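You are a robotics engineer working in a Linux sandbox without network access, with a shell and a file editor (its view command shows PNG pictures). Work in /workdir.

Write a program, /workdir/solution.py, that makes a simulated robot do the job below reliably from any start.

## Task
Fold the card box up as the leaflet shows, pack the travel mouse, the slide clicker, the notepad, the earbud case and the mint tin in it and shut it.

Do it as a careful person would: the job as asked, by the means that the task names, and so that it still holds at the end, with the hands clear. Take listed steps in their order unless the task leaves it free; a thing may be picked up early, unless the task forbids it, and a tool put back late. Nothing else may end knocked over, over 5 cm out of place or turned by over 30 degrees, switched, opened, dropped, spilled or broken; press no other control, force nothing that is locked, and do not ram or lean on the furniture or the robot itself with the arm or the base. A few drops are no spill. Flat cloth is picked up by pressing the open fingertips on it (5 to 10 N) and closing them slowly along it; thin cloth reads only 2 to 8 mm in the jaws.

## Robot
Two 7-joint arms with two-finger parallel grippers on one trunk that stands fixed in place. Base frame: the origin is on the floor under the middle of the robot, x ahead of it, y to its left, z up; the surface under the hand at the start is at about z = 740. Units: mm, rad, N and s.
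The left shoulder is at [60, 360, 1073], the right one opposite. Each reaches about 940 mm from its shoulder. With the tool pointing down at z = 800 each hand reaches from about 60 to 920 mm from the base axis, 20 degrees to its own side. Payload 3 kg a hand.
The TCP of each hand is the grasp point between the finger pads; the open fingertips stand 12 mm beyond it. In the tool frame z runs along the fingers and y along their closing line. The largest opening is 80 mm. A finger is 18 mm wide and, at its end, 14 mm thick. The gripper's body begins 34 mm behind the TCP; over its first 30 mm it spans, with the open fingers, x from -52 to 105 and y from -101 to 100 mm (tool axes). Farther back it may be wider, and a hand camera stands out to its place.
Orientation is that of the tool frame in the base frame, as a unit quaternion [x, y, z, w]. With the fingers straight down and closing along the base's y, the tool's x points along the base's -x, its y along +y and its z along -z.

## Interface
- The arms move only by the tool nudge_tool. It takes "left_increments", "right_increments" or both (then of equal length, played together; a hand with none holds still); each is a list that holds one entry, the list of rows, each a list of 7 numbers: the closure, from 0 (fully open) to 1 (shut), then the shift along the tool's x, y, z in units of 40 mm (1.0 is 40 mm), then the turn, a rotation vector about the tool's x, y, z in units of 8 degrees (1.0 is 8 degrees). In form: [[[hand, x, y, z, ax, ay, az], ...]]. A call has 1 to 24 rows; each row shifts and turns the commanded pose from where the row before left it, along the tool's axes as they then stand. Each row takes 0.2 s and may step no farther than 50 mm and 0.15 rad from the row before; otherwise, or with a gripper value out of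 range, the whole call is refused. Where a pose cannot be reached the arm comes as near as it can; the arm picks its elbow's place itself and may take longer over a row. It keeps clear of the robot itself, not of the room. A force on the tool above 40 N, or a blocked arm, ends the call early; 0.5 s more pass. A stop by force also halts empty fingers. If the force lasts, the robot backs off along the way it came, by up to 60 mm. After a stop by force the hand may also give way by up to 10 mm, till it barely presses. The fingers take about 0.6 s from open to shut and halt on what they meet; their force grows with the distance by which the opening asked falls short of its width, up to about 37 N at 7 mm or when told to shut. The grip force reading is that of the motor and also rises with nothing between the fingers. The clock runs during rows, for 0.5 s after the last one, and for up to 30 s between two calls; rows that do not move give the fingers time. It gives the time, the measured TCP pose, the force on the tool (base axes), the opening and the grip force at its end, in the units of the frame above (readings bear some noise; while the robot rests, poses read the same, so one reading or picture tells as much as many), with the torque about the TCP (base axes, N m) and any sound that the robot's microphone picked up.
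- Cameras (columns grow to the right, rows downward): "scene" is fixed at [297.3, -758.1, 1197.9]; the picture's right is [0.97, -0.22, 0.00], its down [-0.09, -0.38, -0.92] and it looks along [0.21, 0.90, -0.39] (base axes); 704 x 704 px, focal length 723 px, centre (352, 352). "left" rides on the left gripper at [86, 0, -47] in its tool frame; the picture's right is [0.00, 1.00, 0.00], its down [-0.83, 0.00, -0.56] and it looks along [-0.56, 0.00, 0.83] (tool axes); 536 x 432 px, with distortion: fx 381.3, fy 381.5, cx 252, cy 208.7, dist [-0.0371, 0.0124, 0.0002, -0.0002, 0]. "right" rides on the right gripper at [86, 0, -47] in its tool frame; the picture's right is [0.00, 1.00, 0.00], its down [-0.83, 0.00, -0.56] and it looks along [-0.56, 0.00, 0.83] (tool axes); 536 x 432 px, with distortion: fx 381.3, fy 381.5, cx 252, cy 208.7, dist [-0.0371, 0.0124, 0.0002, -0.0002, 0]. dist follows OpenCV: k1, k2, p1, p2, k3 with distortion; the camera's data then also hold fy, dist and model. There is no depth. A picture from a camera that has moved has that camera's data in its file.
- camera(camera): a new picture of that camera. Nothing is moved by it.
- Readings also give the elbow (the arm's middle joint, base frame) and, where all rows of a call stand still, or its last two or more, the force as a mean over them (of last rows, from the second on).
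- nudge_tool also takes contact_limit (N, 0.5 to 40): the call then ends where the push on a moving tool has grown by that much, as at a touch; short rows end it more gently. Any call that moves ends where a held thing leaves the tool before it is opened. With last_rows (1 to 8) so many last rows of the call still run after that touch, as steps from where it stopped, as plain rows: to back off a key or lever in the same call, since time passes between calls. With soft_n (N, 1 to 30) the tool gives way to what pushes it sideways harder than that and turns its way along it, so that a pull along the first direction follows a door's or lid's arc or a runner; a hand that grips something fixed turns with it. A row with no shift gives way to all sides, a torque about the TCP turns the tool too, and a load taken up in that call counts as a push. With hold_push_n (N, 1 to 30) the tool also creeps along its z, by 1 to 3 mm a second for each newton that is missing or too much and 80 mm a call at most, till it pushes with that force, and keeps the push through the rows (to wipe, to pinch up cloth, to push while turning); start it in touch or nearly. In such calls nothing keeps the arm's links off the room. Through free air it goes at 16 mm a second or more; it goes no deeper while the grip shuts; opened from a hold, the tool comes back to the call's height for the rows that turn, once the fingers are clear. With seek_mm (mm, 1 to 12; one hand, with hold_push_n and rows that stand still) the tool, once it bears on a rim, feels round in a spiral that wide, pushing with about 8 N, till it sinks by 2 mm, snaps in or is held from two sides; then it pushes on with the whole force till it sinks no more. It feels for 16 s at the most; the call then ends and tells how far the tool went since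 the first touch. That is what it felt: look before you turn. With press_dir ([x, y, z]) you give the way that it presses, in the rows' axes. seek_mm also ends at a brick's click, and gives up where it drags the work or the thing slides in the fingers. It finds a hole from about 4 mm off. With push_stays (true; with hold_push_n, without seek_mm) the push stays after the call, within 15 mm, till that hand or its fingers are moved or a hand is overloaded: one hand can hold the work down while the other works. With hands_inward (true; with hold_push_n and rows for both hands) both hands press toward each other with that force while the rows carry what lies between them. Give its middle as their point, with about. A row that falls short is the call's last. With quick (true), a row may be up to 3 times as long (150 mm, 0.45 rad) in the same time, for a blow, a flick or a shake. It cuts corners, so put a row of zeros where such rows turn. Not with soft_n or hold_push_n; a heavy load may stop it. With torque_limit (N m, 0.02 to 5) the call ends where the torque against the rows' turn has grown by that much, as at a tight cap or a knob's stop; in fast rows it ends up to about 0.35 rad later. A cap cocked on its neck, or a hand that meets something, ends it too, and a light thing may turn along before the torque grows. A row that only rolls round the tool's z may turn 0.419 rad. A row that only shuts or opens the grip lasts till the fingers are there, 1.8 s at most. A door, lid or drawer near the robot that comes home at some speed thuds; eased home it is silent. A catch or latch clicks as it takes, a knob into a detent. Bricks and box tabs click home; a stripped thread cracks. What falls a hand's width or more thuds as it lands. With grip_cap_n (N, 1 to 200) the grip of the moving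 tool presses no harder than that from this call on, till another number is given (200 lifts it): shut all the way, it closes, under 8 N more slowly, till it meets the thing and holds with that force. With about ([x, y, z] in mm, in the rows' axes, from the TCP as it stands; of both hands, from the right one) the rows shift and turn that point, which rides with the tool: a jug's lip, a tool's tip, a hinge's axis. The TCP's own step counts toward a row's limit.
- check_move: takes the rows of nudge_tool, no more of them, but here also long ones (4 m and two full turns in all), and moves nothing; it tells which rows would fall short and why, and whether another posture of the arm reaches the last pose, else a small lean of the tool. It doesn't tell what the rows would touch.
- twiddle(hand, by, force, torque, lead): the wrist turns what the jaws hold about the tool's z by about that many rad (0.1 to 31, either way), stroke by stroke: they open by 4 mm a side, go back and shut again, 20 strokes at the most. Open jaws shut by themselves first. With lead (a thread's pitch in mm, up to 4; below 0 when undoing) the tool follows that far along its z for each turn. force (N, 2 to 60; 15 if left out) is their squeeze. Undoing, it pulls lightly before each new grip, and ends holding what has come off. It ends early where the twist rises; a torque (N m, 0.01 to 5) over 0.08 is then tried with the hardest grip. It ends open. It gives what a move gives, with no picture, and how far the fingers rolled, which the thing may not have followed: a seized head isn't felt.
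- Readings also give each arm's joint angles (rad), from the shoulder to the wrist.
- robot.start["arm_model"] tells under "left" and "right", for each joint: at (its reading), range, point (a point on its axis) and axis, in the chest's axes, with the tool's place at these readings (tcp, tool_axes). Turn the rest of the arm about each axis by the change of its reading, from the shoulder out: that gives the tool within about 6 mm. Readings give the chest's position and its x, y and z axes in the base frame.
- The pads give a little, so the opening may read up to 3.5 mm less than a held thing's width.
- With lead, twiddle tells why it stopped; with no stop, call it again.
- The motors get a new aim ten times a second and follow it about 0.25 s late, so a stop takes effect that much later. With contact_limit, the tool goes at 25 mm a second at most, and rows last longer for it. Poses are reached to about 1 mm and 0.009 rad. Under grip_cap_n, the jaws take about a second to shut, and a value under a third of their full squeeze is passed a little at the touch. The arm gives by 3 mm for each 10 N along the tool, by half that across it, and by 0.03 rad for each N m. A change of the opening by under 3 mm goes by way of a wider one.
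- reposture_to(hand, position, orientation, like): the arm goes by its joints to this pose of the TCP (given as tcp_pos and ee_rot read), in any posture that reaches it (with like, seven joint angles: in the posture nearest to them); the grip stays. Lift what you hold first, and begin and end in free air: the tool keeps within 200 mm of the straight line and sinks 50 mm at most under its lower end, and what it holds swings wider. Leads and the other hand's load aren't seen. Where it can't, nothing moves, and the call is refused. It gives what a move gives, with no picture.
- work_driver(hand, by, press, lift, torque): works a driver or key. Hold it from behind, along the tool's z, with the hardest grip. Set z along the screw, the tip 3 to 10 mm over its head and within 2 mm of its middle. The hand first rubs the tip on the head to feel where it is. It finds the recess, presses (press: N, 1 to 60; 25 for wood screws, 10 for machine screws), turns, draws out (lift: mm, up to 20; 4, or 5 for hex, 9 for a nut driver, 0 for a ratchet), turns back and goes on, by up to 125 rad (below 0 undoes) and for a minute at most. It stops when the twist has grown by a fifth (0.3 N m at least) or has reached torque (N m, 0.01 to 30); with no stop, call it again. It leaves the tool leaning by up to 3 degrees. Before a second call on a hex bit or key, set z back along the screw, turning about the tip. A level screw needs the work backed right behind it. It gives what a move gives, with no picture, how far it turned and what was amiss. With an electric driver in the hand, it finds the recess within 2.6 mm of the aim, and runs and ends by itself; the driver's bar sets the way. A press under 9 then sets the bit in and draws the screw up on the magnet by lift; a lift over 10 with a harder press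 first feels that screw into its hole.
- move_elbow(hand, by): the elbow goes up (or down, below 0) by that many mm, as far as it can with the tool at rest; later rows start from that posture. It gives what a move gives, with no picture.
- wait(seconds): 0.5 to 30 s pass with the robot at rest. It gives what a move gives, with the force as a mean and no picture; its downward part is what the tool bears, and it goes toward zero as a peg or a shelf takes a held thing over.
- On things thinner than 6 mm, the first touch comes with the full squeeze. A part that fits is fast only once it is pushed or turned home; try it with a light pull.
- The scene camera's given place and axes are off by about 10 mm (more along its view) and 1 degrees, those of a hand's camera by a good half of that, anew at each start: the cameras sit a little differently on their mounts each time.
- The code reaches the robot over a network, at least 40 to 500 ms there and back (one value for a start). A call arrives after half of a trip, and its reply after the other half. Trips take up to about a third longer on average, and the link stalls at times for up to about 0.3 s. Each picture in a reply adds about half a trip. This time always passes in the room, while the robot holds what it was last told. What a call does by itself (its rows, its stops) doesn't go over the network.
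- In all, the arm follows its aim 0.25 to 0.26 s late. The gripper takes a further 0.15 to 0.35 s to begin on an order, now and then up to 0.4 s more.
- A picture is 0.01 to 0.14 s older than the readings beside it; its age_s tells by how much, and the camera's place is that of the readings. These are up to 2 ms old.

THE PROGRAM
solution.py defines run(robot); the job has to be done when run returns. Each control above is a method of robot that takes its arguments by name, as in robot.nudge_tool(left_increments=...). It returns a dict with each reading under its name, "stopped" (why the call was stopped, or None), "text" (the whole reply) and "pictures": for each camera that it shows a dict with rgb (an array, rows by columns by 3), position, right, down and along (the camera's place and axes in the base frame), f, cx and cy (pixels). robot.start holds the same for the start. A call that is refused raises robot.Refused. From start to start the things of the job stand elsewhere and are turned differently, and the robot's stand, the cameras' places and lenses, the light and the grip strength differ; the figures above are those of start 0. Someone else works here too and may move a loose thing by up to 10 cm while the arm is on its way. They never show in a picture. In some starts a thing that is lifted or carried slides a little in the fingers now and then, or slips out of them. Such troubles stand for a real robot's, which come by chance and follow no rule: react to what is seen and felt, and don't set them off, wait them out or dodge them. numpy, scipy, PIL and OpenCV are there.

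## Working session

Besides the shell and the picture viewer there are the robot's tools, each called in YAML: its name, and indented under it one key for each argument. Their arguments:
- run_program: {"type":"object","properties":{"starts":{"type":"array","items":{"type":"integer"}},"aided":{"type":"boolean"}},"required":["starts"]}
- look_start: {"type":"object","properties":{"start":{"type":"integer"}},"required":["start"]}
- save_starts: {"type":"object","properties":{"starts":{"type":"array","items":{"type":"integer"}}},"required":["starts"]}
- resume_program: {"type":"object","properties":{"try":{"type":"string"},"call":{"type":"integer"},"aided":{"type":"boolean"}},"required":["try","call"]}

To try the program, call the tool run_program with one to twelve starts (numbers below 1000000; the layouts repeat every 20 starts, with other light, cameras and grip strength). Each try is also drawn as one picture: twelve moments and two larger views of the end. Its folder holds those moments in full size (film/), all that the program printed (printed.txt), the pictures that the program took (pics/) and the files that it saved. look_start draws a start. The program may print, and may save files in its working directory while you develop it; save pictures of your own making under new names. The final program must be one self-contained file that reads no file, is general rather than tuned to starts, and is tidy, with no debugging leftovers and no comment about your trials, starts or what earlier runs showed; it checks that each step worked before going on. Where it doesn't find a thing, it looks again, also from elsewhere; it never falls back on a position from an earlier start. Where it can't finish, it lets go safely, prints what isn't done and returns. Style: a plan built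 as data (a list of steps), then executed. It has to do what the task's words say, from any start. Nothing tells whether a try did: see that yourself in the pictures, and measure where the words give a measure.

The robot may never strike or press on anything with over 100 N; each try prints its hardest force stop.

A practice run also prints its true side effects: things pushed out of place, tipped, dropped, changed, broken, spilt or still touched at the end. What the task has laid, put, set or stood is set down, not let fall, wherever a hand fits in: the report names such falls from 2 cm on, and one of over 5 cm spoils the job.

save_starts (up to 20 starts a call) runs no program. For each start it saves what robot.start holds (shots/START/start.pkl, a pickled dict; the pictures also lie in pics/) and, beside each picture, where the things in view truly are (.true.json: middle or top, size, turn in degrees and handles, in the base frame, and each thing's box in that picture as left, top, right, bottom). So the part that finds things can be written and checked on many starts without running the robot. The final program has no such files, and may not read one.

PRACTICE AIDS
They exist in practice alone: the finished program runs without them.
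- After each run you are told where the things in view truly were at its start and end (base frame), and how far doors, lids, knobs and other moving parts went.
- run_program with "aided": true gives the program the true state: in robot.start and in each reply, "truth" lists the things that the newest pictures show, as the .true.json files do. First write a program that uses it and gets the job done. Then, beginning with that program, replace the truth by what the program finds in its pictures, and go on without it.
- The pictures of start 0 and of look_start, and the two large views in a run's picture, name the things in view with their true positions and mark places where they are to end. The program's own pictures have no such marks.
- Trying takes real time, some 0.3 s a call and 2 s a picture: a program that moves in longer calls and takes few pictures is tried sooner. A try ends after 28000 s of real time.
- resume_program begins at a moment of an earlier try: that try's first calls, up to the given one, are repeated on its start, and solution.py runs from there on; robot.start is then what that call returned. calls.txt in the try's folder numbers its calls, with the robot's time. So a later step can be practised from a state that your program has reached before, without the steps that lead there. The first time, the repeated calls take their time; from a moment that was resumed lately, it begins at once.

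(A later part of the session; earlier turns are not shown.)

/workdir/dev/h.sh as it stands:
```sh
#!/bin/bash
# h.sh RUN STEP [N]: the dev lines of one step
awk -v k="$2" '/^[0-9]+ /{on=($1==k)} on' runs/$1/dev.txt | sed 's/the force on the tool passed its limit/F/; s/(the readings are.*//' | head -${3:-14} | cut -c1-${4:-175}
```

```bash
cd /workdir; awk '/^def on_lid/,/^def press_shut/' runs/070_start2/solution.py; ls runs | tail -20; dev/h.sh 074_start15 22 60 220
```

```text
def on_lid(job, slope, roll, push, distance=3):
    """One fingertip, or with no roll both, on the lid near its crease; the lid is `slope` short of level."""
    along, inward = vec(0, -cosd(slope), sind(slope)), vec(0, -sind(slope), -cosd(slope))
    place = vec(0, 81.3, 50.7 - push) + along * (distance + 47 * sind(roll)) - inward * (TIP + CARD / 2)
    return job.box.frame.pose(place, tool(inward, rot(inward, roll) @ along), OPEN)


def on_flap(job, slope, angle, distance):
    """The fingertips on the lid's flap, that far from its crease, with the flap at that angle."""
    crease, way = vec(0, 81.3 - 152.5 * cosd(slope), 50.7 + 152.5 * sind(slope)), 180 - slope + angle
    touch = crease + distance * vec(0, cosd(way), sind(way)) + CARD / 2 * vec(0, sind(way), -cosd(way))
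    _, Y, height = touch - FINGER * vec(0, cosd(55), sind(55))
    return slanted(job, Y, height, 55)


def shut_lid(job):
    """Swing the lid over, tuck its flap in behind the front wall and press it down."""
    left, right = job.left, job.right
    job.see_box('back wall')
    back = job.box['back wall']
    left.travel(slanted(job, 350, 90, -60))
    right.travel(slanted(job, -120, 36, 55), LOW)
    right.go(slanted(job, -88.5, 36, 55), step=10)
    left.go(behind_lid(job, back - 10, 0, 135), step=20)
    left.go(*(behind_lid(job, 0.86 * a, 0.14 * a, np.interp(a, (60, 100), (135, 100))) for a in (45, 60, 75, 90, 100)), step=20, rest=2)
    left.go(*(behind_lid(job, 90, lid, 110 - lid, 50) for lid in (20, 30, 40)), step=15, rest=2)
    left.go(on_lid(job, 45, 0, 0, 65), on_lid(job, 42, 20, 0, 35), on_lid(job, 38, 40, 0), step=10, rest=2)
    left.go(on_lid(job, 30, 40, 3), on_lid(job, 24, 40, 9), step=4, rest=2)
    right.go(slanted(job, -125, 40, 55), on_flap(job, 24, 40, 33), step=15)
    for slope, angle, distance in ((24, 60, 30), (22, 80, 30), (21, 100, 30), (18, 104, 26), (15, 106, 20), (12.5, 108, 15)):
        job.rig.play({left: [on_lid(job, slope, 40, 9)], right: [on_flap(job, slope, angle, distance)]}, rest=2)
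    right.shift(job.box.frame.axes @ vec(0, -30), step=8, rest=2)
    right.shift(job.box.frame.axes @ vec(0, -50, 30))
    for slope in (8, 3, 0, -3):
        left.go(on_lid(job, slope, 40, 9), step=5, rest=3)
    job.rig.wait(3)
    left.shift(UP * 16, step=4)
    left.shift(UP * 100, step=20)
    for name in FOLD:
        job.box[name] = 90


def press_front(job):
    """Press along the top of the front wall, so that its tabs sit fully in their slots, and feel that the lid is down."""
    job.park(job.left)
    job.right.travel(fingertips(job, job.right, -78.5, 80))
    pin(job, job.right, -78.5, 52.5)
    for _ in range(2):
        job.right.press(34, 12)
        job.rig.wait(5)
    job.right.shift(UP * 30, step=10)
    job.right.go(fingertips(job, job.right, -50, 70))
    job.right.go(fingertips(job, job.right, -50, 40), step=2, contact_limit=2)
    height = job.box.frame.local(job.right.pos)[2] - TIP
    print('lid height', height)
    job.right.shift(UP * 60, step=10)
    if height > 56:
        raise Hitch(f'the lid stands {height - 52:.0f} mm proud')


# ---------------------------------------------------------------- packing

GRIP_HEIGHT = 19.5              # of the TCP over what the thing rests on
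CARRY_HEIGHT = 84.0             # over the table: the thing just clears the walls
ROOM = 8.0                      # more clearance than this is no better


def aloft(job, pose):
    return Pose(vec(*pose.p[:2], job.table + CARRY_HEIGHT), pose.R)


def footprint(solid):
    """Points round the thing, level with the fingers."""
    face = solid.faces(solid.frame.point(1e4 * UP))[0]
    return solid.frame.point(resample(face, 5)[0] * (1, 1, 0) + 16 * UP)


def surroundings(job, name):
    """Points on all that the hand must keep clear of when it handles this thing."""
    points = [footprint(solid) for other, solid in job.things.items() if other != name]
    points += [footprint(roll) + UP * height for roll in job.rolls for height in range(-150, 151, 25)]
    points.append(job.leaflet.point([LEAFLET * (u, v, u) for u, v in product(np.linspace(0, 1, 18), np.linspace(-0.5, 0.5, 24))]))
    for frame, face in zip(job.box.parts(job.box.state)[1:], job.box.faces(job.box.frame.point(25 * UP))[1:]):
        edge = frame.point(resample(face, 6)[0])
        points.append(np.c_[edge[:, :2], np.minimum(edge[:, 2], job.table + 44)])
    return np.concatenate(points)


def clearance(points, pose, blocks):
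    """The least distance from the points to blocks at this pose; below 0 where they overlap."""
    local = Frame(pose.p, pose.R).local(points[np.linalg.norm(points[:, :2] - pose.p[:2], axis=1) < 140])
    beyond = np.abs(local[:, None] - blocks.mean(1)) - (blocks[:, 1] - blocks[:, 0]) / 2
    distances = np.linalg.norm(np.maximum(beyond, 0), axis=2) + np.minimum(beyond.max(2), 0)
    return min(distances.min(initial=np.inf), 2 * ROOM)


def hand_room(arm, points, pose):
    return clearance(points, pose, hand_blocks(pose.gap)) if abs(arm.twist(pose)) < 152 else -np.inf


def thing_room(points, solid, frame):
    """The clearance round the thing if it lay at this frame."""
    x, y, _ = solid.extent / 2 - 0.15 * solid.radii
    return clearance(points, Pose(frame.origin, frame.axes), np.array([((-x, -y, -20), (x, y, 70))]))


def best_grasp(arm, points, solid, frame):
    """The clearance of the best grasp on the thing at this frame, and that grasp."""
    width, length, _ = solid.extent
    options = []
    for heading, along, spare in product(range(90, 450, 90 if width == length else 180), (0, -0.1, 0.1), (20, 10)):
        axes = downward(heading)
        pose = frame.pose(axes[:, 0] * along * length + UP * GRIP_HEIGHT, axes, min(width + spare, OPEN))
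        room = hand_room(arm, points, pose)
        options.append((min(room, ROOM) - 15 * abs(along) + spare / 10 - abs(arm.twist(pose)) / 200, room, pose))
    return max(options, key=lambda option: option[0])[1:]


def draw_clear(job, name):
    """Slide a thing that the jaws cannot get round to a freer place, with the fingertips on its top."""
    arm, solid, points = job.right, job.things[name], surroundings(job, name)
    frame, options = solid.frame, []
    for distance, bearing in product((25, 45, 65, 90, 120), range(0, 360, 20)):
        move = distance * vec(cosd(bearing), sind(bearing))
        path = [Frame(frame.origin + move * share, frame.axes) for share in (0.2, 0.4, 0.6, 0.8, 1)]
        passage = min(thing_room(points, solid, on_way) for on_way in path)
        if passage > -2 and job.edge.local(path[-1].origin)[0] > 50:
            room = best_grasp(arm, points, solid, path[-1])[0]
            options.append((min(room, 1.5 * ROOM) + min(passage, ROOM) - distance / 30, move))
    if not options:
        raise Hitch(f'there is no room round the {name}')
    move = max(options, key=lambda option: option[0])[1]
    tops = [frame.pose(vec(0, along * solid.extent[1], solid.extent[2] + TIP), downward(heading), 0)
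            for along in (0, -0.15, 0.15) for heading in range(0, 360, 15)]
    top = max(tops, key=lambda top: min(hand_room(arm, points, top._replace(p=top.p + move * share)) for share in (0, 0.5, 1)))
    if hand_room(arm, points, top) < 0:
        raise Hitch(f'the hand cannot get at the {name}')
    arm.travel(top._replace(p=top.p + 15 * UP))
    if not arm.shift(-20 * UP, step=2, contact_limit=3):
        raise Hitch(f'the fingertips have not met the {name}')
    arm.press(6, 3)
    arm.shift(move, step=8, rest=1)
    arm.shift(50 * UP)
    solid.state[:2] += move[:2]


def see_thing(job, name, view):
    """Find the thing in this view, at or near the place where it was; tell whether it is there."""
    solid = job.things[name]
    before = solid.state.copy()
    for widely in (False, True):
        if widely and solid.spot([view], [before], 120, job.is_free) < 0.6:
            break
        solid.state[3] = job.table + CARD * job.is_in_box(solid.frame.origin)
        if solid.settle(view) > 0.6:
            return True
        solid.state = before.copy()
    solid.state = before
    return False


def pick_up(job, name):
    """Hover over the thing, make sure of its place, grip it and lift it; returns the grasp in the thing's frame."""
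    arm, solid = job.right, job.things[name]
    for _ in range(6):
        room, grasp = best_grasp(arm, surroundings(job, name), solid, solid.frame)
        if room < 3 - 3 * job.is_in_box(grasp.p):
            draw_clear(job, name)
            continue
        planned = solid.frame
        arm.travel(aloft(job, grasp)._replace(gap=grasp.gap))
        if not see_thing(job, name, job.view(arm)):
            job.see_things(name)
        elif np.abs(planned.local(solid.frame.point(solid.points)) - solid.points).max() < 6:
            break
    else:
        raise Hitch(f'the {name} was not within the grasp')
    hold = planned.local_pose(grasp)
    grasp = solid.frame.pose(*hold[:2], grasp.gap)
    arm.go(grasp._replace(p=grasp.p + 35 * UP), rest=1)
    if arm.go(grasp, step=5, contact_limit=5) and arm.pos[2] > grasp.p[2] + 3:
        raise Hitch(f'the hand has met something on its way to the {name}')
    arm.grip(0, grip_cap_n=20)
    check_grip(job, name)
    arm.go(aloft(job, arm.aim), step=15)
    check_grip(job, name)
    return hold


def check_grip(job, name):
    if not -7 < job.right.gap - THINGS[name].extent[0] < 3:
        job.things[name].state[:2] = job.right.pos[:2]
        raise Hitch(f'the {name} is not in the jaws')


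def best_spot(job, name, hold, place, heading, push):
    """The hand's pose that sets the thing down at or near its place in the box, with the most room to spare."""
    solid, points, options = job.things[name], surroundings(job, name), []
    for flip, x, y in product((0, 180), range(-9, 10, 3), range(-9, 10, 3)):
        frame = Frame(*job.box.frame.pose(vec(*place, CARD) + (x, y, 0), downward(heading + flip) @ hold.R.T)[:2])
        pose = frame.pose(*hold[:2], solid.extent[0] + 5)
        pushed = Frame(frame.origin + job.box.frame.axes @ vec(*push) * 0.8, frame.axes)
        room = min(hand_room(job.right, points, pose) + 3, thing_room(points, solid, frame), thing_room(points, solid, pushed), ROOM - 2)
        options.append((room - np.hypot(x, y) / 5 - abs(job.right.twist(pose) - job.right.twist(job.right.aim)) / 200, pose))
    return max(options, key=lambda option: option[0])[1]


def carry_low(job, name, goal):
    """Take the held thing to a pose at the same height, turning it where there is room; else go over the top."""
    arm, points = job.right, surroundings(job, name)
    start = arm.aim
    h0, h1 = (arm.middle_heading(pose.p) + arm.twist(pose) for pose in (start, goal))
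    for window in ((0, 0.8), (0.35, 0.8), (0.6, 0.8)):
        way = [Pose(start.p + (goal.p - start.p) * u, downward(np.interp(u, window, (h0, h1)))) for u in np.linspace(0, 1, 21)[1:]]
        rooms = [clearance(points, pose, hand_blocks(arm.gap)) for pose in (start, *way)]
        if min(rooms) >= min(rooms[0] - 1, ROOM):
            arm.go(*way)
            return
    arm.travel(goal)


def lower(arm, pose):
    """Lower the held thing till it bears; tell whether the hand came down to about this pose."""
    if not arm.go(Pose(pose.p + 18 * UP, pose.R), step=6, contact_limit=5):
        arm.go(Pose(pose.p - 4 * UP, pose.R), step=3, contact_limit=3)
    return arm.pos[2] < pose.p[2] + 14


def leave(arm, gap):
    arm.grip(gap, rest=1, grip_cap_n=200)
    arm.shift(65 * UP, step=15)


def look_into_box(job):
    view = job.see_box(arm=job.right)
    return [name for name in job.things if job.is_in_box(job.things[name].frame.origin) and see_thing(job, name, view)]


def push_along(job, name, goal):
    """Push a thing over the floor of the box to this place, with the fingertips."""
    arm, solid, frame = job.right, job.things[name], job.box.frame
    start = frame.local(solid.frame.origin)
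    axis = np.argmax(np.abs(goal - start[:2]))
    way = np.eye(3)[axis] * np.sign(goal[axis] - start[axis])
    behind = start - way * (solid.extent[0] / 2 + FINGER) + UP * GRIP_HEIGHT
    pose = frame.pose(behind - 6 * way, downward(90 * axis), 6)
    arm.travel(pose._replace(p=pose.p + 45 * UP))
    if arm.go(pose, step=5, contact_limit=4):
        raise Hitch(f'the fingertips do not fit in beside the {name}')
    arm.go(frame.pose(behind + way * abs(goal[axis] - start[axis]), downward(90 * axis)), step=4, contact_limit=6)
    arm.shift(-4 * frame.axes @ way)
    arm.shift(65 * UP, step=15)
    solid.state[:2] = frame.point(start + way * abs(goal[axis] - start[axis]))[:2]


def pack(job, name, place, heading, push=(0, 0)):
    """Set a thing down at a place in the box, with the hand at that heading, and push it on to make room for the next."""
    arm = job.right
    job.park(job.left)
    hold = pick_up(job, name)
    solid = job.things[name]
    origin = solid.frame.pose(*hold[:2], solid.extent[0] + 10)
    pose = best_spot(job, name, hold, place, heading, push)
    carry_low(job, name, aloft(job, pose))
    check_grip(job, name)
    if not lower(arm, pose):
        arm.go(aloft(job, pose), step=15)
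        carry_low(job, name, aloft(job, origin))
        lower(arm, origin)
        leave(arm, origin.gap)
        raise Hitch(f'the {name} does not go down into its place')
    check_grip(job, name)
    leave(arm, pose.gap)
    turned = pose.R @ hold.R.T
    solid.state[:] = *(pose.p - turned @ hold.p)[:2], np.degrees(np.arctan2(turned[1, 0], turned[0, 0])), job.table + CARD
    if name not in look_into_box(job):
        raise Hitch(f'the {name} is not seen in the box')
    if np.abs(job.box.frame.local(solid.frame.origin)[:2] - place).max() > 14:
        raise Hitch(f'the {name} is not in its place')
    if any(push):
        push_along(job, name, np.add(place, push))
        if name not in look_into_box(job):
            raise Hitch(f'the {name} is not seen in the box')
    job.packed.append(name)


# ---------------------------------------------------------------- the plan

# A step is done when its action has run and its panel, if it names one, is seen folded beyond the least angle.
Step = namedtuple('Step', 'title action arguments panel least', defaults=((), None, None))
LID, FRONT, WALL_TOP = (245,), (-165,), (-78.5, 52.5, 26)       # where a hand holds the box down
TRIES = 5

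PLAN = [
    Step('look over the table', survey),
    Step('raise the near side', lift_near_side, (), 'near side', 30),
    Step('set the near side square', set_square, ('near side', 'right', LID), 'near side', 79),
    Step('raise the far side', lift_far_side, (), 'far side', 30),
    Step('set the far side square', set_square, ('far side', 'left', FRONT), 'far side', 79),
    Step('turn the far back ear in', turn_ear, ('far back ear', 'left', FRONT), 'far back ear', 70),
    Step('turn the far front ear in', turn_ear, ('far front ear', 'right', LID), 'far front ear', 70),
    Step('turn the near front ear in', turn_ear, ('near front ear', 'right', LID), 'near front ear', 70),
< truncated lines 303-315 >
...'pack the earbud case', pack, ('earbud case', (56, -19), 0)),
    Step('pack the mint tin', pack, ('mint tin', (-1, -11), 0)),
    Step('shut the lid', shut_lid, (), 'lid', 78),
    Step('press the front home', press_front),
]


def clear_hands(job):
    """Set down whatever a hand holds, open it and take it away."""
    for arm in (job.right, job.left):
        arm.sync()
        if arm.aim.gap == 0 and arm.gap > 1.2:
            with suppress(Hitch):
                arm.shift(UP * min(job.table + GRIP_HEIGHT - 4 - arm.pos[2], 0), step=4, contact_limit=4)
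            with suppress(Hitch):
                arm.grip(min(arm.gap + (8 if arm.gap > 20 else 30), OPEN), rest=1, grip_cap_n=200)
    for arm in (job.right, job.left):
        if arm.pos[2] < HIGH - 20:
            with suppress(Hitch):
                arm.shift(-arm.aim.R[:, 2] * 50, step=10)
    for arm in (job.right, job.left):
        with suppress(Hitch):
            job.park(arm)


def attempt(job, step):
    """Carry out a step and check it; raises Hitch if it has not worked."""
    step.action(job, *step.arguments)
    if step.panel:
        job.see_box(step.panel)
        if job.box[step.panel] < step.least:
            raise Hitch(f'the {step.panel} stands at only {job.box[step.panel]:.0f} degrees')


def step_after_hitch(job, index):
    """Let go, see how things stand, and tell with which step to go on."""
    clear_hands(job)
    step = PLAN[index]
    if index == 0:
        return index
    job.see_box(step.panel)
    for k, other in enumerate(PLAN[:index + 1]):
        if step.panel and other.panel == step.panel and job.box[step.panel] < other.least:
            return k
    return index + (step.panel is not None)


def execute(job, index=0):
    """Work through the plan; returns the steps that are not done."""
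    hitches, failed = [0] * len(PLAN), False
    while index < len(PLAN) and hitches[index] < TRIES:
        try:
            if failed:
                index, failed = step_after_hitch(job, index), False
            else:
                job.hitches = hitches[index]
                attempt(job, PLAN[index])
                index += 1
        except Exception as hitch:
            print(f'{PLAN[index].title}: {hitch}')
            hitches[index] += 1
            failed = True
    return PLAN[index:]


def run(robot):
    job = Job(robot)
    undone = execute(job)
    clear_hands(job)
    print('Not done: ' + '; '.join(step.title for step in undone) if undone else 'The box is packed and shut.')

CFG={}


# ======== DEV
import pickle, base64, time, traceback
np.set_printoptions(precision=1, suppress=True, linewidth=220)
_print=print
def print(*a,**k):
    with open('dev.txt','a') as f: _print(*a,file=f,**k)
TN={n:'card box '+n.replace('near','left').replace('far','right').replace('wing','lid wing') for n in FOLD}
AB={n:''.join(w[0] for w in n.split()).replace('fw','FW' if n=='front wall' else 'fw') for n in FOLD}
def _dump(o):
    if isinstance(o,(Lens,Frame,Shape)): return ('@',type(o).__name__,_dump(o.__dict__))
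    if isinstance(o,dict): return {k:_dump(v) for k,v in o.items()}
    if type(o) is list: return [_dump(v) for v in o]
    return o
def _load(o):
    if type(o) is tuple and len(o)==3 and isinstance(o[0],str) and o[0]=='@':
        x=object.__new__(globals()[o[1]]); x.__dict__.update(_load(o[2])); return x
    if isinstance(o,dict): return {k:_load(v) for k,v in o.items()}
    if type(o) is list: return [_load(v) for v in o]
    return o
class D: A={}; T={}; n=CFG.get('call',0); shots=[]; states={}; step=-1; job=None; line=''; k=0; fits=[]; hit=[]
def _note(r):
    for t in r.get('truth') or []: D.T[t['name']]=t
def _state(job): return pickle.loads(pickle.dumps(dict(job=_dump({k:v for k,v in job.__dict__.items() if k not in ('rig','left','right','blank_views')}),aims=[tuple(a.aim) for a in (job.left,job.right)],call=D.n,T=dict(D.T))))
def angles(changed=False):
    A={n:D.T[t]['now'] for n,t in TN.items() if t in D.T}; old=D.A; D.A={n:a if abs(a-old.get(n,0))>1.5 else old.get(n,0) for n,a in A.items()}
    return ' '.join('%s%.0f'%(AB[n],a) for n,a in A.items() if abs(a-old.get(n,0)*changed)>1.5)
def where(): 
    f=[x for x in traceback.extract_stack() if x.name not in ('_call','call','play','go','shift','grip','where','travel','press','_fit','fit_box')]
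    return '%s:%d'%(f[-1].name,f[-1].lineno)
def tr(tag=''):
    job=D.job; b=D.T.get('card box'); F=job.box.frame; f=lambda v:','.join('%.0f'%x for x in v)
    print('    .',D.n,tag,*(['box',f([*F.local(np.array(b['centre'])),b['yaw']-job.box.state[2],b['tilt']])] if b else []),angles(True),*['%s(%s F%s g%.0f)'%(a.side[0].upper(),f(F.local(a.pos)),f(F.axes.T@a.force),a.gap) for a in (job.left,job.right) if a.pos[2]<job.table+200])
_call0=Rig.call
def _call(s,control,**k):
    D.n+=1
    try: r=_call0(s,control,**k)
    except Hitch as e: print('   !',D.n,where(),str(e)[:150]); raise
    _note(r); t=r['text']
    if control!='camera': open('log.txt','a').write('%d %d %.0f %s %s | %s | %s\n'%(D.step,D.n,s.last['t'],control[:6],where(),*(' '.join([str(a.pos.round().tolist()),str(a.reading('joint angles').round(1).tolist()),'F'+str(a.force.round().tolist()),'g%.1f'%a.gap]).replace('.0,',',').replace('.0]',']').replace(', ',',') for a in (s.left,s.right))))
    x=re.findall(r'out of reach.*?(\(row.*)',t)+re.findall('heard: .*',t)
    if (r['stopped'] and not ('contact_limit' in k and 'changed by' in r['stopped'])) or x: print('   !',D.n,where(),(r['stopped'] or '')[11:75],*[y[:90] for y in x])
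    if D.step in CFG.get('trace',()) and control=='nudge_tool' and min(a.pos[2] for a in (s.left,s.right) if a.side+'_increments' in k)<D.job.table+CFG.get('below',110): tr(where())
    return r
Rig.call=_call
_view0=Job.view
def _view(s,arm):
    v=_view0(s,arm); pic=dict(v.camera); pic['png']=cv2.imencode('.png',pic.pop('rgb'))[1]
    D.shots.append(dict(tag='%d/%d %s'%(D.step,D.n,arm.side[0]),side=arm.side,pic=pic,hands=[(a.pos,a.ori,a.gap) for a in (arm,s.other(arm))],truth=dict(D.T),state=_state(s)['job'])); return v
Job.view=_view
_sfit0=Shape.fit
def _sfit(s,*a,**k):
    f=_sfit0(s,*a,**k)
    if isinstance(s,Box): D.fit=f; D.fits.append(f.share)
    return f
Shape.fit=_sfit
_fit0=Job.fit_box
def _fit(s,view,panel=None):
    before=s.box.state.copy(); D.fits=[]; ok=_fit0(s,view,panel); b=D.T.get('card box'); st=s.box.state; sh=[f for f in D.fits]
    err=st[:3]-[*b['centre'][:2],b['yaw']] if b else np.zeros(3); n=panel
    print('  see#%d'%(len(D.shots)-1),'' if ok else 'FAILED',*['%.2f'%x for x in sh],'moved',(st[:3]-before[:3]).round().astype(int),*(['ERR',err] if np.abs(err).max()>2 else []),*(['%s=%.0f'%(AB[n],s.box[n]),'(%.0f)'%D.T[TN[n]]['now'] if TN[n] in D.T else ''] if n else []),'|',angles(True)); return ok
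Job.fit_box=_fit
_st0=see_thing
def see_thing(job,name,view):
    s=job.things[name]; b=s.state.copy(); ok=_st0(job,name,view); t=D.T.get(name); inb=job.is_in_box(s.frame.origin)
    if not ok or name not in job.packed or t and np.abs(s.state[:2]-t['centre'][:2]).max()>3:
        print('  thing#%d'%(len(D.shots)-1),name,'' if ok else 'FAILED','%.2f'%D.share,'moved',(s.state-b)[:3],*(['err',s.state[:2]-t['centre'][:2],'tilt',t['tilt'],'z',t['centre'][2]] if t else []),*(['in box',job.box.frame.local(s.frame.origin)[:2]] if inb else []))
    return ok
_se0=Solid.settle
def _se(s,*a,**k): D.share=_se0(s,*a,**k); return D.share
Solid.settle=_se
_dc0=draw_clear
def draw_clear(job,name):
    b=job.things[name].state.copy(); _dc0(job,name); print('  drawn clear',name,(job.things[name].state-b)[:2])
_at0=attempt
class Done(BaseException): pass
def attempt(job,step):
    k=PLAN.index(step); D.step=k
    if not job.hitches: D.states[k]=_state(job)
    if k>CFG.get('last',99): raise Done
    print(k,step.title,'call',D.n,'t=%.0f'%job.rig.last['t'],*(['box',job.box.state[:3].round().astype(int)] if job.box else []))
    try: _at0(job,step)
    except Hitch as e:
        D.hit.append(k); print('HITCH',D.n,[(f.name,f.lineno) for f in traceback.extract_tb(e.__traceback__)][2:5]); job.box and tr()
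        if not CFG.get('retry',1): print(e); raise Done
        raise
    except Exception: _print('BUG',traceback.format_exc()[-700:]); raise Done
    if k==0: print('  table %.1f edge %.1f'%(job.table,job.edge.origin[0]),job.edge.axes[1,0].round(3),'leaf',job.leaflet.origin[:2],'rolls',len(job.rolls),'fit %.2f'%D.fit.share,'things err',max([np.abs(s.state[:2]-D.T[n]['centre'][:2]).max().round(1) for n,s in job.things.items() if n in D.T]+[0]))
def run(robot):
    job=D.job=Job(robot); _note(robot.start); t0=time.time()
    if CFG.get('state'):
        st=pickle.loads(base64.b64decode(CFG['state'])); job.__dict__.update(_load(st['job'])); D.T={**st['T'],**D.T}
        job.left.aim,job.right.aim=(Pose(*a) for a in st['aims'])
    try:
        if 'extra' in globals(): extra(job)
        else:
            undone=execute(job,CFG.get('first',0)); clear_hands(job); print('UNDONE',[s.title for s in undone[:1]]); D.line='UNDONE %s'%[s.title for s in undone[:1]]
    except Done: pass
    except Exception: _print(traceback.format_exc()[-700:])
    print('end t=%.0f real %.0f table %.1f'%(job.rig.last['t'],time.time()-t0,job.table),angles())
    _print(D.line,'step',D.step,'hitches',D.hit)
    pickle.dump(D.shots,open('shots.pkl','wb')); pickle.dump(D.states,open('states.pkl','wb'))
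070_start3
070_start5
070_start6
070_start9
071_start10
071_start11
071_start2
071_start4
072_start10
072_start4
073_start10
073_start4
074_start0
074_start15
074_start17
074_start18
074_start3
074_start4
074_start7
074_start8
22 shut the lid call 504 t=1051 box [400  70   0]
  see#47  0.98 0.66 0.98 0.63 0.34 0.78 0.77 moved [1 0 0] bw=35 (38) | 
    . 510 swing_lid:1317 box 0,1,1,0,0  L(1,362,96 F-0,1,1 g80)
    . 511 swing_lid:1318 box 0,1,1,0,0  L(0,361,96 F-1,-0,1 g80) R(-0,-129,43 F0,-1,0 g80)
    . 512 swing_lid:1319 box 0,1,1,0,0  L(1,361,96 F-0,1,-0 g80) R(0,-99,43 F-0,-1,-1 g80)
    . 513 swing_lid:1321 box 0,1,1,0,0  L(-1,263,77 F0,-1,0 g80) R(-0,-98,43 F-1,0,0 g80)
    . 514 swing_lid:1322 box 0,1,1,0,0 l8 L(1,84,147 F-0,1,-0 g80) R(-0,-98,43 F0,0,-1 g80)
    . 515 swing_lid:1323 box -1,1,1,0,0 bw90 l41 L(-1,46,112 F-0,1,3 g80) R(-0,-98,43 F-1,-2,1 g80)
    . 516 swing_lid:1324 box 0,1,1,0,0 l48 L(-0,52,95 F1,0,3 g80) R(-0,-98,43 F-0,-0,-1 g80)
    . 517 swing_lid:1329 box 0,1,1,0,0 l52 nbe90 fbe90 L(1,63,82 F0,1,5 g80) R(-0,-98,43 F0,-0,0 g80)
    . 518 swing_lid:1330 box 0,1,1,0,0 l68 L(1,57,74 F2,1,28 g79) R(-1,-98,43 F1,1,0 g80)
    . 519 shut_lid:1338 box 0,1,1,0,0  L(1,57,74 F2,1,28 g79) R(-1,-99,131 F-0,-0,-0 g80)
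    . 520 shut_lid:1340 box 0,1,1,0,0  L(1,56,74 F1,1,28 g79) R(-1,-94,117 F-0,-0,0 g80)
    . 521 shut_lid:1340 box 0,1,1,0,0  L(0,56,74 F1,0,27 g79) R(-0,-90,109 F0,-0,-0 g80)
    . 522 shut_lid:1340 box -1,1,1,0,0 l70 lf63 L(1,56,74 F-0,2,29 g79) R(-0,-85,100 F-1,-2,0 g80)
    . 523 shut_lid:1340 box -1,1,1,0,0 bw88 l73 lf69 L(0,57,73 F1,3,30 g79) R(-0,-83,96 F0,-3,0 g80)
    . 524 shut_lid:1340 box -1,1,1,0,0 lf73 L(0,57,73 F2,5,29 g80) R(-1,-82,92 F1,-4,0 g80)
    . 525 shut_lid:1340 box -1,1,1,0,0 l78 lf70 L(0,56,72 F3,7,29 g80) R(-0,-83,84 F-2,-6,1 g80)
    . 526 shut_lid:1340 box -1,1,1,0,0 bw86 l82 lf67 L(0,56,70 F3,7,26 g80) R(-1,-84,76 F-0,-5,1 g80)
    . 527 shut_lid:1340 box -1,1,1,0,0 wt80 iw100 lf64 L(0,54,69 F1,7,27 g80) R(-1,-86,71 F-1,-9,6 g80)
    . 528 shut_lid:1341 box -1,1,1,0,0 bw90 lf49 L(0,52,69 F0,0,28 g80) R(-1,-113,69 F-1,1,1 g80)
    . 529 shut_lid:1342 box -1,1,1,0,0 l80 L(0,52,69 F1,0,28 g80) R(1,-163,99 F-0,0,0 g80)
    . 530 shut_lid:1344 box -1,1,1,0,0 l85 lf45 L(0,50,66 F-1,1,27 g80) R(1,-163,99 F1,0,0 g80)
    . 531 shut_lid:1344 box -1,0,1,0,0 l87 lf20 L(1,49,65 F-5,5,27 g80) R(1,-163,99 F1,0,-0 g80)
    . 532 shut_lid:1344 box 0,-1,1,0,0 lf12 L(1,47,65 F-5,5,27 g80) R(1,-163,99 F-0,-0,0 g80)
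    . 533 shut_lid:1344 box 0,-1,1,0,0  L(2,46,65 F-6,6,32 g79) R(1,-163,99 F0,1,-0 g80)
    . 535 shut_lid:1346 box 0,-1,1,0,0 lf24 L(0,47,69 F2,0,2 g80) R(1,-163,99 F-0,-0,0 g80)
    . 536 shut_lid:1347 box 0,-1,1,0,0 l58 lf27 L(1,47,169 F0,1,-0 g80) R(1,-163,99 F-1,-1,-1 g80)
  see#48 FAILED 0.20 0.21 0.16 0.64 0.66 0.66 0.20 0.34 0.22 0.20 0.59 0.64 0.40 0.34 moved [0 0 0] l=90 (54) | bw52 l54 lf29 nbe88 fbe86
  see#49  0.65 0.72 0.85 0.88 0.60 0.68 0.65 moved [ 2 -3  0] l=55 (54) | 
HITCH 543 []
    . 543  box -1,2,1,0,0 
shut the lid: the lid stands at only 55 degrees
  see#50 FAILED 0.67 0.21 0.18 0.65 0.66 0.64 0.22 0.68 0.23 0.18 0.66 0.67 0.40 0.34 moved [0 0 0] l=55 (54) | 
  see#51  0.91 0.68 0.86 0.89 0.30 0.68 0.67 moved [0 0 0] l=55 (54) | 
22 shut the lid call 550 t=1145 box [402  67   0]
  see#52  0.93 0.48 0.56 0.66 0.80 0.68 0.53 moved [-1  1  0] bw=52 (52) | 
    . 553 swing_lid:1317 box 0,0,1,1,0 nbe86 L(1,361,97 F0,0,1 g80)
    . 554 swing_lid:1318 box 0,0,1,1,0  L(1,361,97 F-0,-0,-0 g80) R(0,-128,45 F-0,-0,-1 g80)
    . 555 swing_lid:1319 box 0,0,1,1,0  L(1,361,97 F1,-1,-2 g80) R(0,-99,42 F-0,-0,0 g80)
    . 556 swing_lid:1326 box 0,0,1,1,0  L(-1,200,48 F-0,0,1 g80) R(0,-99,42 F-0,-1,0 g80)
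    . 557 swing_lid:1327 box 0,-2,1,-0,0 bw83 nbe89 fbe89 L(0,95,62 F-2,1,3 g80) R(0,-100,42 F-1,-2,1 g80)
    . 558 swing_lid:1328 box 0,-2,1,-0,0 bw87 l55 L(0,77,73 F-1,1,2 g80) R(0,-100,42 F0,-1,-1 g80)
    . 559 swing_lid:1329 box 1,-2,1,-0,0  L(-1,65,81 F-2,1,2 g80) R(0,-100,42 F1,-3,-0 g80)
    . 560 swing_lid:1330 box 1,-2,1,-0,0 l73 L(-0,59,74 F-3,2,26 g80) R(0,-100,42 F1,-1,0 g80)
    . 561 shut_lid:1338 box 2,-1,1,-0,0  L(0,59,74 F-1,3,26 g80) R(-1,-102,130 F-1,-0,0 g80)
    . 562 shut_lid:1340 box 2,-1,1,-0,0  L(0,59,74 F-2,3,27 g80) R(-1,-95,115 F0,0,0 g80)
    . 563 shut_lid:1340 box 2,-1,1,-0,0 l76 lf34 L(0,59,74 F-2,2,27 g80) R(-0,-91,107 F-1,-1,0 g80)
    . 564 shut_lid:1340 box 2,-1,1,-0,0 l78 lf44 L(0,58,74 F-0,2,28 g80) R(-0,-87,99 F0,-1,-0 g80)
    . 565 shut_lid:1340 box 2,-1,1,-0,0 lf52 L(0,57,73 F0,2,28 g80) R(0,-85,94 F-0,-3,1 g80)
    . 566 shut_lid:1340 box 2,-1,1,-0,0 lf59 L(-0,57,73 F1,3,25 g80) R(0,-84,90 F-2,-5,1 g80)
    . 567 shut_lid:1340 box 2,-1,1,-0,0 l82 lf62 L(-0,56,71 F-0,1,26 g80) R(0,-84,83 F1,-3,0 g80)
    . 568 shut_lid:1340 box 2,-1,1,-0,0 l85 lf60 L(-0,54,70 F0,0,25 g80) R(0,-86,75 F2,-3,-1 g80)
    . 569 shut_lid:1340 box 2,-0,1,-0,0 l86 lf52 L(-0,54,69 F1,0,24 g80) R(1,-87,70 F-1,-6,8 g80)
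    . 570 shut_lid:1341 box 2,-0,1,-0,0 l84 lf38 L(-0,54,69 F-1,1,24 g80) R(0,-113,68 F0,-0,-0 g80)
    . 571 shut_lid:1342 box 2,-1,1,-0,0 nw89 fw90 L(0,54,69 F0,2,24 g80) R(-0,-165,98 F-0,-0,0 g80)
    . 572 shut_lid:1344 box 2,-1,1,-0,0 l88 L(-0,52,66 F-1,1,24 g80) R(-0,-165,98 F0,0,0 g80)
    . 573 shut_lid:1344 box 2,-1,1,-0,0 bw90 lf16 L(0,48,65 F-4,1,22 g80) R(-0,-165,98 F-0,-1,0 g80)
    . 574 shut_lid:1344 box 3,-1,1,-0,0 lf13 nbe91 fbe91 L(0,47,65 F-6,3,27 g80) R(-0,-165,98 F0,0,-1 g80)
    . 575 shut_lid:1344 box 3,-1,1,-0,0 lf11 L(0,46,65 F-6,5,30 g79) R(-0,-165,98 F0,0,0 g80)
```

```bash
cd /workdir; dev/h.sh 074_start7 10 40 220; for s in 3 4 8 17; do echo == $s; dev/h.sh 074_start$s 14 12 200; done; for s in 0 3; do echo == $s; dev/h.sh 074_start$s 21 14 200; done; echo; dev/h.sh 074_start0 10 14 200
```

```text
10 roll the inner wall in call 233 t=462 box [472  80  -1]
   ! 242 roll_front:1217 row 4 (right hand): the held thing left the tool; the commanded 
   ! 243 roll_front:1217 row 2 (right hand): the held thing left the tool; the commanded 
HITCH 243 [('roll_front', 1217), ('go', 212), ('play', 177)]
    . 243  box 1,-0,2,-0,0 FW88 wt23 iw106 nfe89 ffe89 L(-1,242,15 F0,0,0 g80) R(3,-71,44 F0,0,0 g33)
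roll the inner wall in: a pose is out of reach
  see#30  0.79 0.92 0.94 0.95 0.96 0.75 moved [0 6 0] FW=50 (51) | FW51 wt12 iw55 nfe84 ffe86
10 roll the inner wall in call 250 t=495 box [473  86  -1]
HITCH 266 [('roll_front', 1223)]
    . 266  box 1,1,2,0,1 FW64 wt4 iw99 L(2,241,15 F-5,4,31 g80) R(-0,-83,31 F1,-11,-1 g28)
roll the inner wall in: the inner wall has not turned down
  see#31  0.95 0.91 0.93 0.94 0.95 0.71 moved [ 2 11  0] FW=51 (51) | FW51 wt12 iw58 ffe84
10 roll the inner wall in call 276 t=545 box [474  97  -1]
HITCH 292 [('roll_front', 1223)]
    . 292  box 1,0,2,0,1 FW65 wt3 iw101 ffe86 L(1,240,15 F-6,6,26 g80) R(-0,-84,31 F1,-11,-1 g28)
roll the inner wall in: the inner wall has not turned down
  see#32  0.96 0.92 0.95 0.77 0.96 0.71 moved [1 9 0] FW=52 (51) | FW51 wt12 iw59 ffe83
10 roll the inner wall in call 302 t=594 box [476 105  -1]
HITCH 318 [('roll_front', 1223)]
    . 318  box 0,2,3,0,1 FW63 wt4 iw101 ffe86 L(3,240,15 F-4,6,22 g80) R(-1,-83,31 F2,-11,0 g28)
roll the inner wall in: the inner wall has not turned down
  see#33  0.96 0.92 0.95 0.94 0.96 0.72 moved [1 9 0] FW=52 (51) | FW51 wt12 iw59 ffe84
10 roll the inner wall in call 328 t=644 box [477 114  -1]
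HITCH 344 [('roll_front', 1223)]
    . 344  box 1,1,3,0,1 FW60 wt4 iw104 ffe86 L(3,240,15 F-4,5,24 g80) R(2,-86,30 F1,-11,0 g26)
roll the inner wall in: the inner wall has not turned down
UNDONE ['roll the inner wall in']
end t=691 real 886 table 740.1 FW51 wt12 iw60 ns83 nfe84 nbe84 fs82 ffe85 fbe83
== 3
14 set the near wing square call 341 t=754 box [539  35  -1]
  see#32  0.96 0.84 0.84 0.96 moved [ 3  2 -1] nw=86 (85) | wt87 iw93 nw85
HITCH 357 []
    . 357  box -0,-2,1,0,0 
set the near wing square: the near wing stands at only 86 degrees
  see#33  0.95 0.83 0.83 0.95 moved [0 0 0] nw=86 (85) | 
14 set the near wing square call 361 t=801 box [541  38  -1]
  see#34  0.95 0.82 0.84 0.95 moved [ 0 -2  0] nw=50 (94) | nw94
HITCH 376 []
    . 376  box 0,1,2,0,0 
set the near wing square: the near wing stands at only 50 degrees
  see#35  0.98 0.84 0.98 0.97 moved [ 0 -2  0] ERR [ 0.1 -2.1 -0.2] nw=96 (94) | 
== 4
14 set the near wing square call 362 t=758 box [539  48   0]
  see#33  0.96 0.86 0.86 0.96 moved [ 3  1 -1] nw=84 (83) | wt86 iw93 nw83
HITCH 377 []
    . 377  box 1,-1,1,-0,0 
set the near wing square: the near wing stands at only 84 degrees
  see#34  0.95 0.95 0.85 0.95 moved [0 1 0] nw=84 (83) | 
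14 set the near wing square call 381 t=803 box [541  49  -1]
  see#35  0.96 0.84 0.95 0.95 moved [1 1 0] nw=95 (93) | nw93
== 8
14 set the near wing square call 310 t=626 box [543 102  -1]
   ! 317 set_square:1123 row 4 (right hand): F at 40
  see#28  0.97 0.85 0.96 0.97 moved [ 6 -2 -2] ERR [-0.2  2.2 -0.6] nw=76 (74) | wt88 iw92 nw74
HITCH 326 []
    . 326  box 0,-2,2,1,0 
set the near wing square: the near wing stands at only 76 degrees
  see#29  0.97 0.97 0.97 0.97 moved [0 0 0] ERR [ 0.2  2.5 -0.6] nw=75 (74) | 
14 set the near wing square call 330 t=671 box [549 101  -4]
  see#30  0.96 0.84 0.98 0.97 moved [0 0 0] nw=96 (95) | nw95
== 17
14 set the near wing square call 327 t=658 box [543 110  -1]
   ! 335 set_square:1123 row 5 (right hand): F at 40
  see#31  0.96 0.85 0.85 0.96 moved [ 3  1 -2] nw=84 (82) | wt86 iw93 nw82
HITCH 344 []
    . 344  box 1,-2,2,0,0 
set the near wing square: the near wing stands at only 84 degrees
  see#32  0.96 0.84 0.85 0.96 moved [0 0 0] nw=84 (82) | 
14 set the near wing square call 348 t=703 box [545 111  -2]
  see#33  0.97 0.84 0.83 0.97 moved [0 0 0] nw=97 (95) | nw95
== 0
21 pack the mint tin call 505 t=1091 box [402 133  -1]
  thing#49 mint tin  1.00 moved [-0.9  1.8  0.1] err [-0.6  0.6] tilt 0 z 749.0
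   ! 511 pick_up:1493 row 5 (right hand): the held thing left the tool; the commanded 
HITCH 512 [('pack', 1571), ('pick_up', 1494), ('check_grip', 1501)]
    . 512  box 0,2,1,0,0  R(122,-158,84 F1,0,-0 g9)
pack the mint tin: the mint tin is not in the jaws
  see#50  0.97 moved [0 1 0] | 
21 pack the mint tin call 519 t=1118 box [401 134  -1]
  thing#51 mint tin  1.00 moved [-2.6  2.8  5.5] err [-1.2  0.2] tilt 0 z 749.0
  see#52  0.98 moved [ 0 -6  0] | 
  thing#52 mint tin  0.88 moved [-0.7 -2.7 -0.1] err [ 0.2 -0.7] tilt 0 z 752.0 in box [ -2.2 -11.1]
== 3
21 pack the mint tin call 497 t=1110 box [461  42   0]
  thing#49 mint tin  1.00 moved [-1.3 -0.3  0.5] err [-0.  -0.3] tilt 0 z 749.0
HITCH 501 [('pack', 1571), ('pick_up', 1490)]
    . 501  box -1,2,1,-0,0  R(171,-183,31 F-1,0,2 g80)
pack the mint tin: the hand has met something on its way to the mint tin
  see#50  0.94 moved [-1  0  0] ERR [-0.2 -2.2  0.2] | 
21 pack the mint tin call 506 t=1132 box [460  42   0]
  thing#51 mint tin  0.76 moved [-60.3 -37.4  -5.6] err [ 0.6 -0.6] tilt 0 z 749.0
  thing#52 mint tin  1.00 moved [-0.3  0.5  0.2] err [ 0.4 -0.2] tilt 0 z 749.0
  see#53  0.93 moved [ 1 -3  0] | 
  thing#53 mint tin  0.88 moved [ 0.  -3.5  0.3] err [0.8 0.3] tilt 0 z 752.0 in box [  1.  -11.6]

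10 roll the inner wall in call 254 t=534 box [372 152   0]
   ! 258 roll_front:1212 row 7 (left hand): F at 40 
   ! 259 roll_front:1212 row 4 (left hand): F at 45 
HITCH 259 [('roll_front', 1212), ('travel', 254), ('go', 212)]
    . 259  box -1,0,2,1,0  L(-0,239,15 F3,-1,4 g80) R(-1,-178,132 F1,1,-0 g62)
roll the inner wall in: stopped in row 4 (left hand): F at 45 N 
  see#30  0.97 0.98 0.72 0.98 0.75 0.75 moved [-1  0  0] FW=52 (49) | 
10 roll the inner wall in call 267 t=564 box [371 152   0]
   ! 290 roll_front:1228  heard: click, click
  see#31  0.98 0.82 0.83 0.85 0.98 0.98 moved [0 0 0] FW=90 (89) | FW89 wt84 iw95 nfe90 fs89 ffe90
```

```bash
cd /workdir; for s in 070_start2 070_start12 070_start19 064_start1; do echo == $s; dev/h.sh $s 22 40 200; done; cat dev/build.py
```

```text
== 070_start2
22 shut the lid call 497 t=1018 box [514 170   0]
  see#47  0.94 0.95 0.94 0.76 0.24 0.76 0.76 moved [-1  2  0] bw=33 (37) | 
   ! 520 shut_lid:1308 row 2 (left hand): F at 43 
HITCH 520 [('shut_lid', 1308), ('go', 212), ('play', 169)]
    . 520  box -1,-3,1,-1,0 bw89 l79 lf95 nbe90 fbe90 L(4,49,75 F-2,1,6 g80) R(0,-164,100 F1,-1,-0 g80)
shut the lid: stopped in row 2 (left hand): F at 43 N 
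  see#48  0.58 0.50 0.61 0.57 0.72 0.91 0.92 moved [-1 -7 -1] ERR [ 1.3 -4.1 -0.3] l=83 (80) | bw86 lf92
== 070_start12
22 shut the lid call 514 t=1091 box [403 192  -1]
  see#46  0.98 0.65 0.99 0.67 0.62 0.77 0.77 moved [-1  1  0] bw=37 (40) | 
   ! 521 shut_lid:1295 row 13 (right hand): the arm was blocked; the commanded pose is 
HITCH 521 [('shut_lid', 1295), ('travel', 244), ('go', 212)]
    . 521  box -0,1,1,-0,0  L(1,361,96 F1,-0,0 g80) R(0,-136,94 F-0,-0,-0 g80)
shut the lid: stopped in row 13 (right hand): the arm was blocked; the commanded pose is now the measured one
  see#47  0.74 0.73 0.72 0.59 0.55 0.59 0.53 moved [1 1 0] l=-1 (-0) | 
22 shut the lid call 530 t=1140 box [403 194  -1]
  see#48  0.98 0.63 0.98 0.67 0.49 0.77 0.76 moved [-1  0  0] bw=37 (40) | 
   ! 552 shut_lid:1308 row 3 (left hand): F at 44 
HITCH 552 [('shut_lid', 1308), ('go', 212), ('play', 169)]
    . 552  box -2,-3,1,-0,0 bw87 l80 lf93 nbe89 fbe89 L(3,49,75 F1,-2,3 g80) R(1,-162,99 F0,-1,0 g80)
shut the lid: stopped in row 3 (left hand): F at 44 N 
  see#49  0.53 0.45 0.52 0.53 0.68 0.78 0.54 moved [0 0 0] ERR [1.  2.6 0.2] l=79 (80) | 
== 070_start19
22 shut the lid call 520 t=1129 box [512 115  -1]
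  see#48  0.93 0.60 0.93 0.59 0.44 0.78 0.77 moved [ 0 -1  0] bw=39 (38) | 
  see#49  0.66 0.50 0.83 0.78 0.60 0.64 0.66 moved [ 0 -2 -1] l=47 (51) | wt80 bw47 l51 lf36 nbe88 fbe86
HITCH 552 []
    . 552  box -1,-1,1,1,0 
shut the lid: the lid stands at only 47 degrees
  see#50  0.83 0.55 0.81 0.80 0.61 0.66 0.59 moved [ 0 -1  0] l=48 (51) | 
22 shut the lid call 556 t=1211 box [512 111  -2]
  see#51 FAILED 0.82 0.40 0.51 0.46 0.39 0.73 0.51 0.81 0.39 0.49 0.42 0.39 0.73 0.49 moved [0 0 0] bw=49 (47) | 
  see#52  0.92 0.92 0.32 0.58 0.55 0.47 0.34 moved [-2 -1  0] bw=46 (47) | nbe86
   ! 567 shut_lid:1299 row 6 (left hand): F at 56 
HITCH 567 [('shut_lid', 1299), ('go', 212), ('play', 169)]
    . 567  box 1,-4,2,-0,0 iw99 l62 L(4,63,137 F-0,2,4 g80) R(1,-102,43 F-0,-0,-1 g80)
shut the lid: stopped in row 6 (left hand): F at 56 N 
  see#53  0.81 0.69 0.71 0.67 0.63 0.63 0.67 moved [ 2 -5  0] l=55 (53) | bw52 l53
22 shut the lid call 574 t=1262 box [513 106  -2]
  see#54  0.90 0.49 0.54 0.49 0.62 0.64 0.59 moved [-1  0  0] bw=50 (52) | 
   ! 582 shut_lid:1299 row 6 (left hand): F at 40 
HITCH 582 [('shut_lid', 1299), ('go', 212), ('play', 169)]
    . 582  box 1,-2,1,-0,0 l62 L(2,64,136 F-2,1,5 g80) R(1,-101,44 F-0,-3,0 g80)
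shut the lid: stopped in row 6 (left hand): F at 40 N 
  see#55  0.80 0.63 0.72 0.69 0.74 0.66 0.55 moved [ 3 -4  0] l=57 (53) | l53 ns91 nbe88 fbe88
22 shut the lid call 589 t=1304 box [515 102  -2]
  see#56  0.92 0.52 0.50 0.51 0.64 0.65 0.55 moved [-2  1  0] bw=50 (52) | 
   ! 597 shut_lid:1299 row 6 (left hand): F at 45 
HITCH 597 [('shut_lid', 1299), ('go', 212), ('play', 169)]
    . 597  box -0,-2,1,-1,0 l62 L(3,63,136 F-1,1,4 g80) R(0,-100,43 F1,-2,0 g80)
shut the lid: stopped in row 6 (left hand): F at 45 N 
  see#57  0.81 0.70 0.67 0.66 0.75 0.66 0.65 moved [ 2 -2  0] l=54 (53) | l53
22 shut the lid call 605 t=1348 box [515 101  -3]
  see#58  0.93 0.50 0.50 0.49 0.64 0.67 0.57 moved [-1  0  0] bw=51 (52) | 
   ! 613 shut_lid:1299 row 5 (left hand): F at 40 
HITCH 613 [('shut_lid', 1299), ('go', 212), ('play', 169)]
    . 613  box -0,-1,1,-0,0 wt78 l63 nw84 L(1,66,136 F1,1,2 g80) R(0,-100,44 F1,-2,-1 g80)
shut the lid: stopped in row 5 (left hand): F at 40 N 
UNDONE ['shut the lid']
end t=1385 real 1148 table 740.1 FW90 wt78 iw100 bw52 l53 lf36 ns89 nfe90 nbe86 nw84 fs90 ffe90 fbe88 fw89
== 064_start1
"""build.py [final] [from=RUN:STEP] [last=N] [trace=1,2] [retry=1] [skip=..] [extra=file]"""
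import sys,glob,pickle,base64
src=''.join(open(f).read() for f in sorted(glob.glob('/workdir/src/*.py')))
a=dict(x.split('=') if '=' in x else (x,1) for x in sys.argv[1:]); cfg={}
if 'final' not in a:
    if 'from' in a:
        r,k=a['from'].split(':'); d=sorted(glob.glob('/workdir/runs/%s*'%r))[-1]; st=pickle.load(open(d+'/states.pkl','rb'))[int(k)]
        cfg.update(state=base64.b64encode(pickle.dumps(st)).decode(),first=int(k),call=st['call']); print('resume',d.split('/')[-1],'call',st['call'])
    for k in ('last','retry','below','first'):
        if k in a: cfg[k]=int(a[k])
    for k in ('trace','skip'):
        if k in a: cfg[k]=[int(x) for x in a[k].split(',')]
    src+='\nCFG=%r\n'%cfg+open('/workdir/dev/tail.py').read()
    if 'extra' in a: src+=open(a['extra']).read()
compile(src,'solution.py','exec'); open('/workdir/solution.py','w').write(src)awk: fatal: cannot open file `runs/064_start1/dev.txt' for reading: No such file or directory
```

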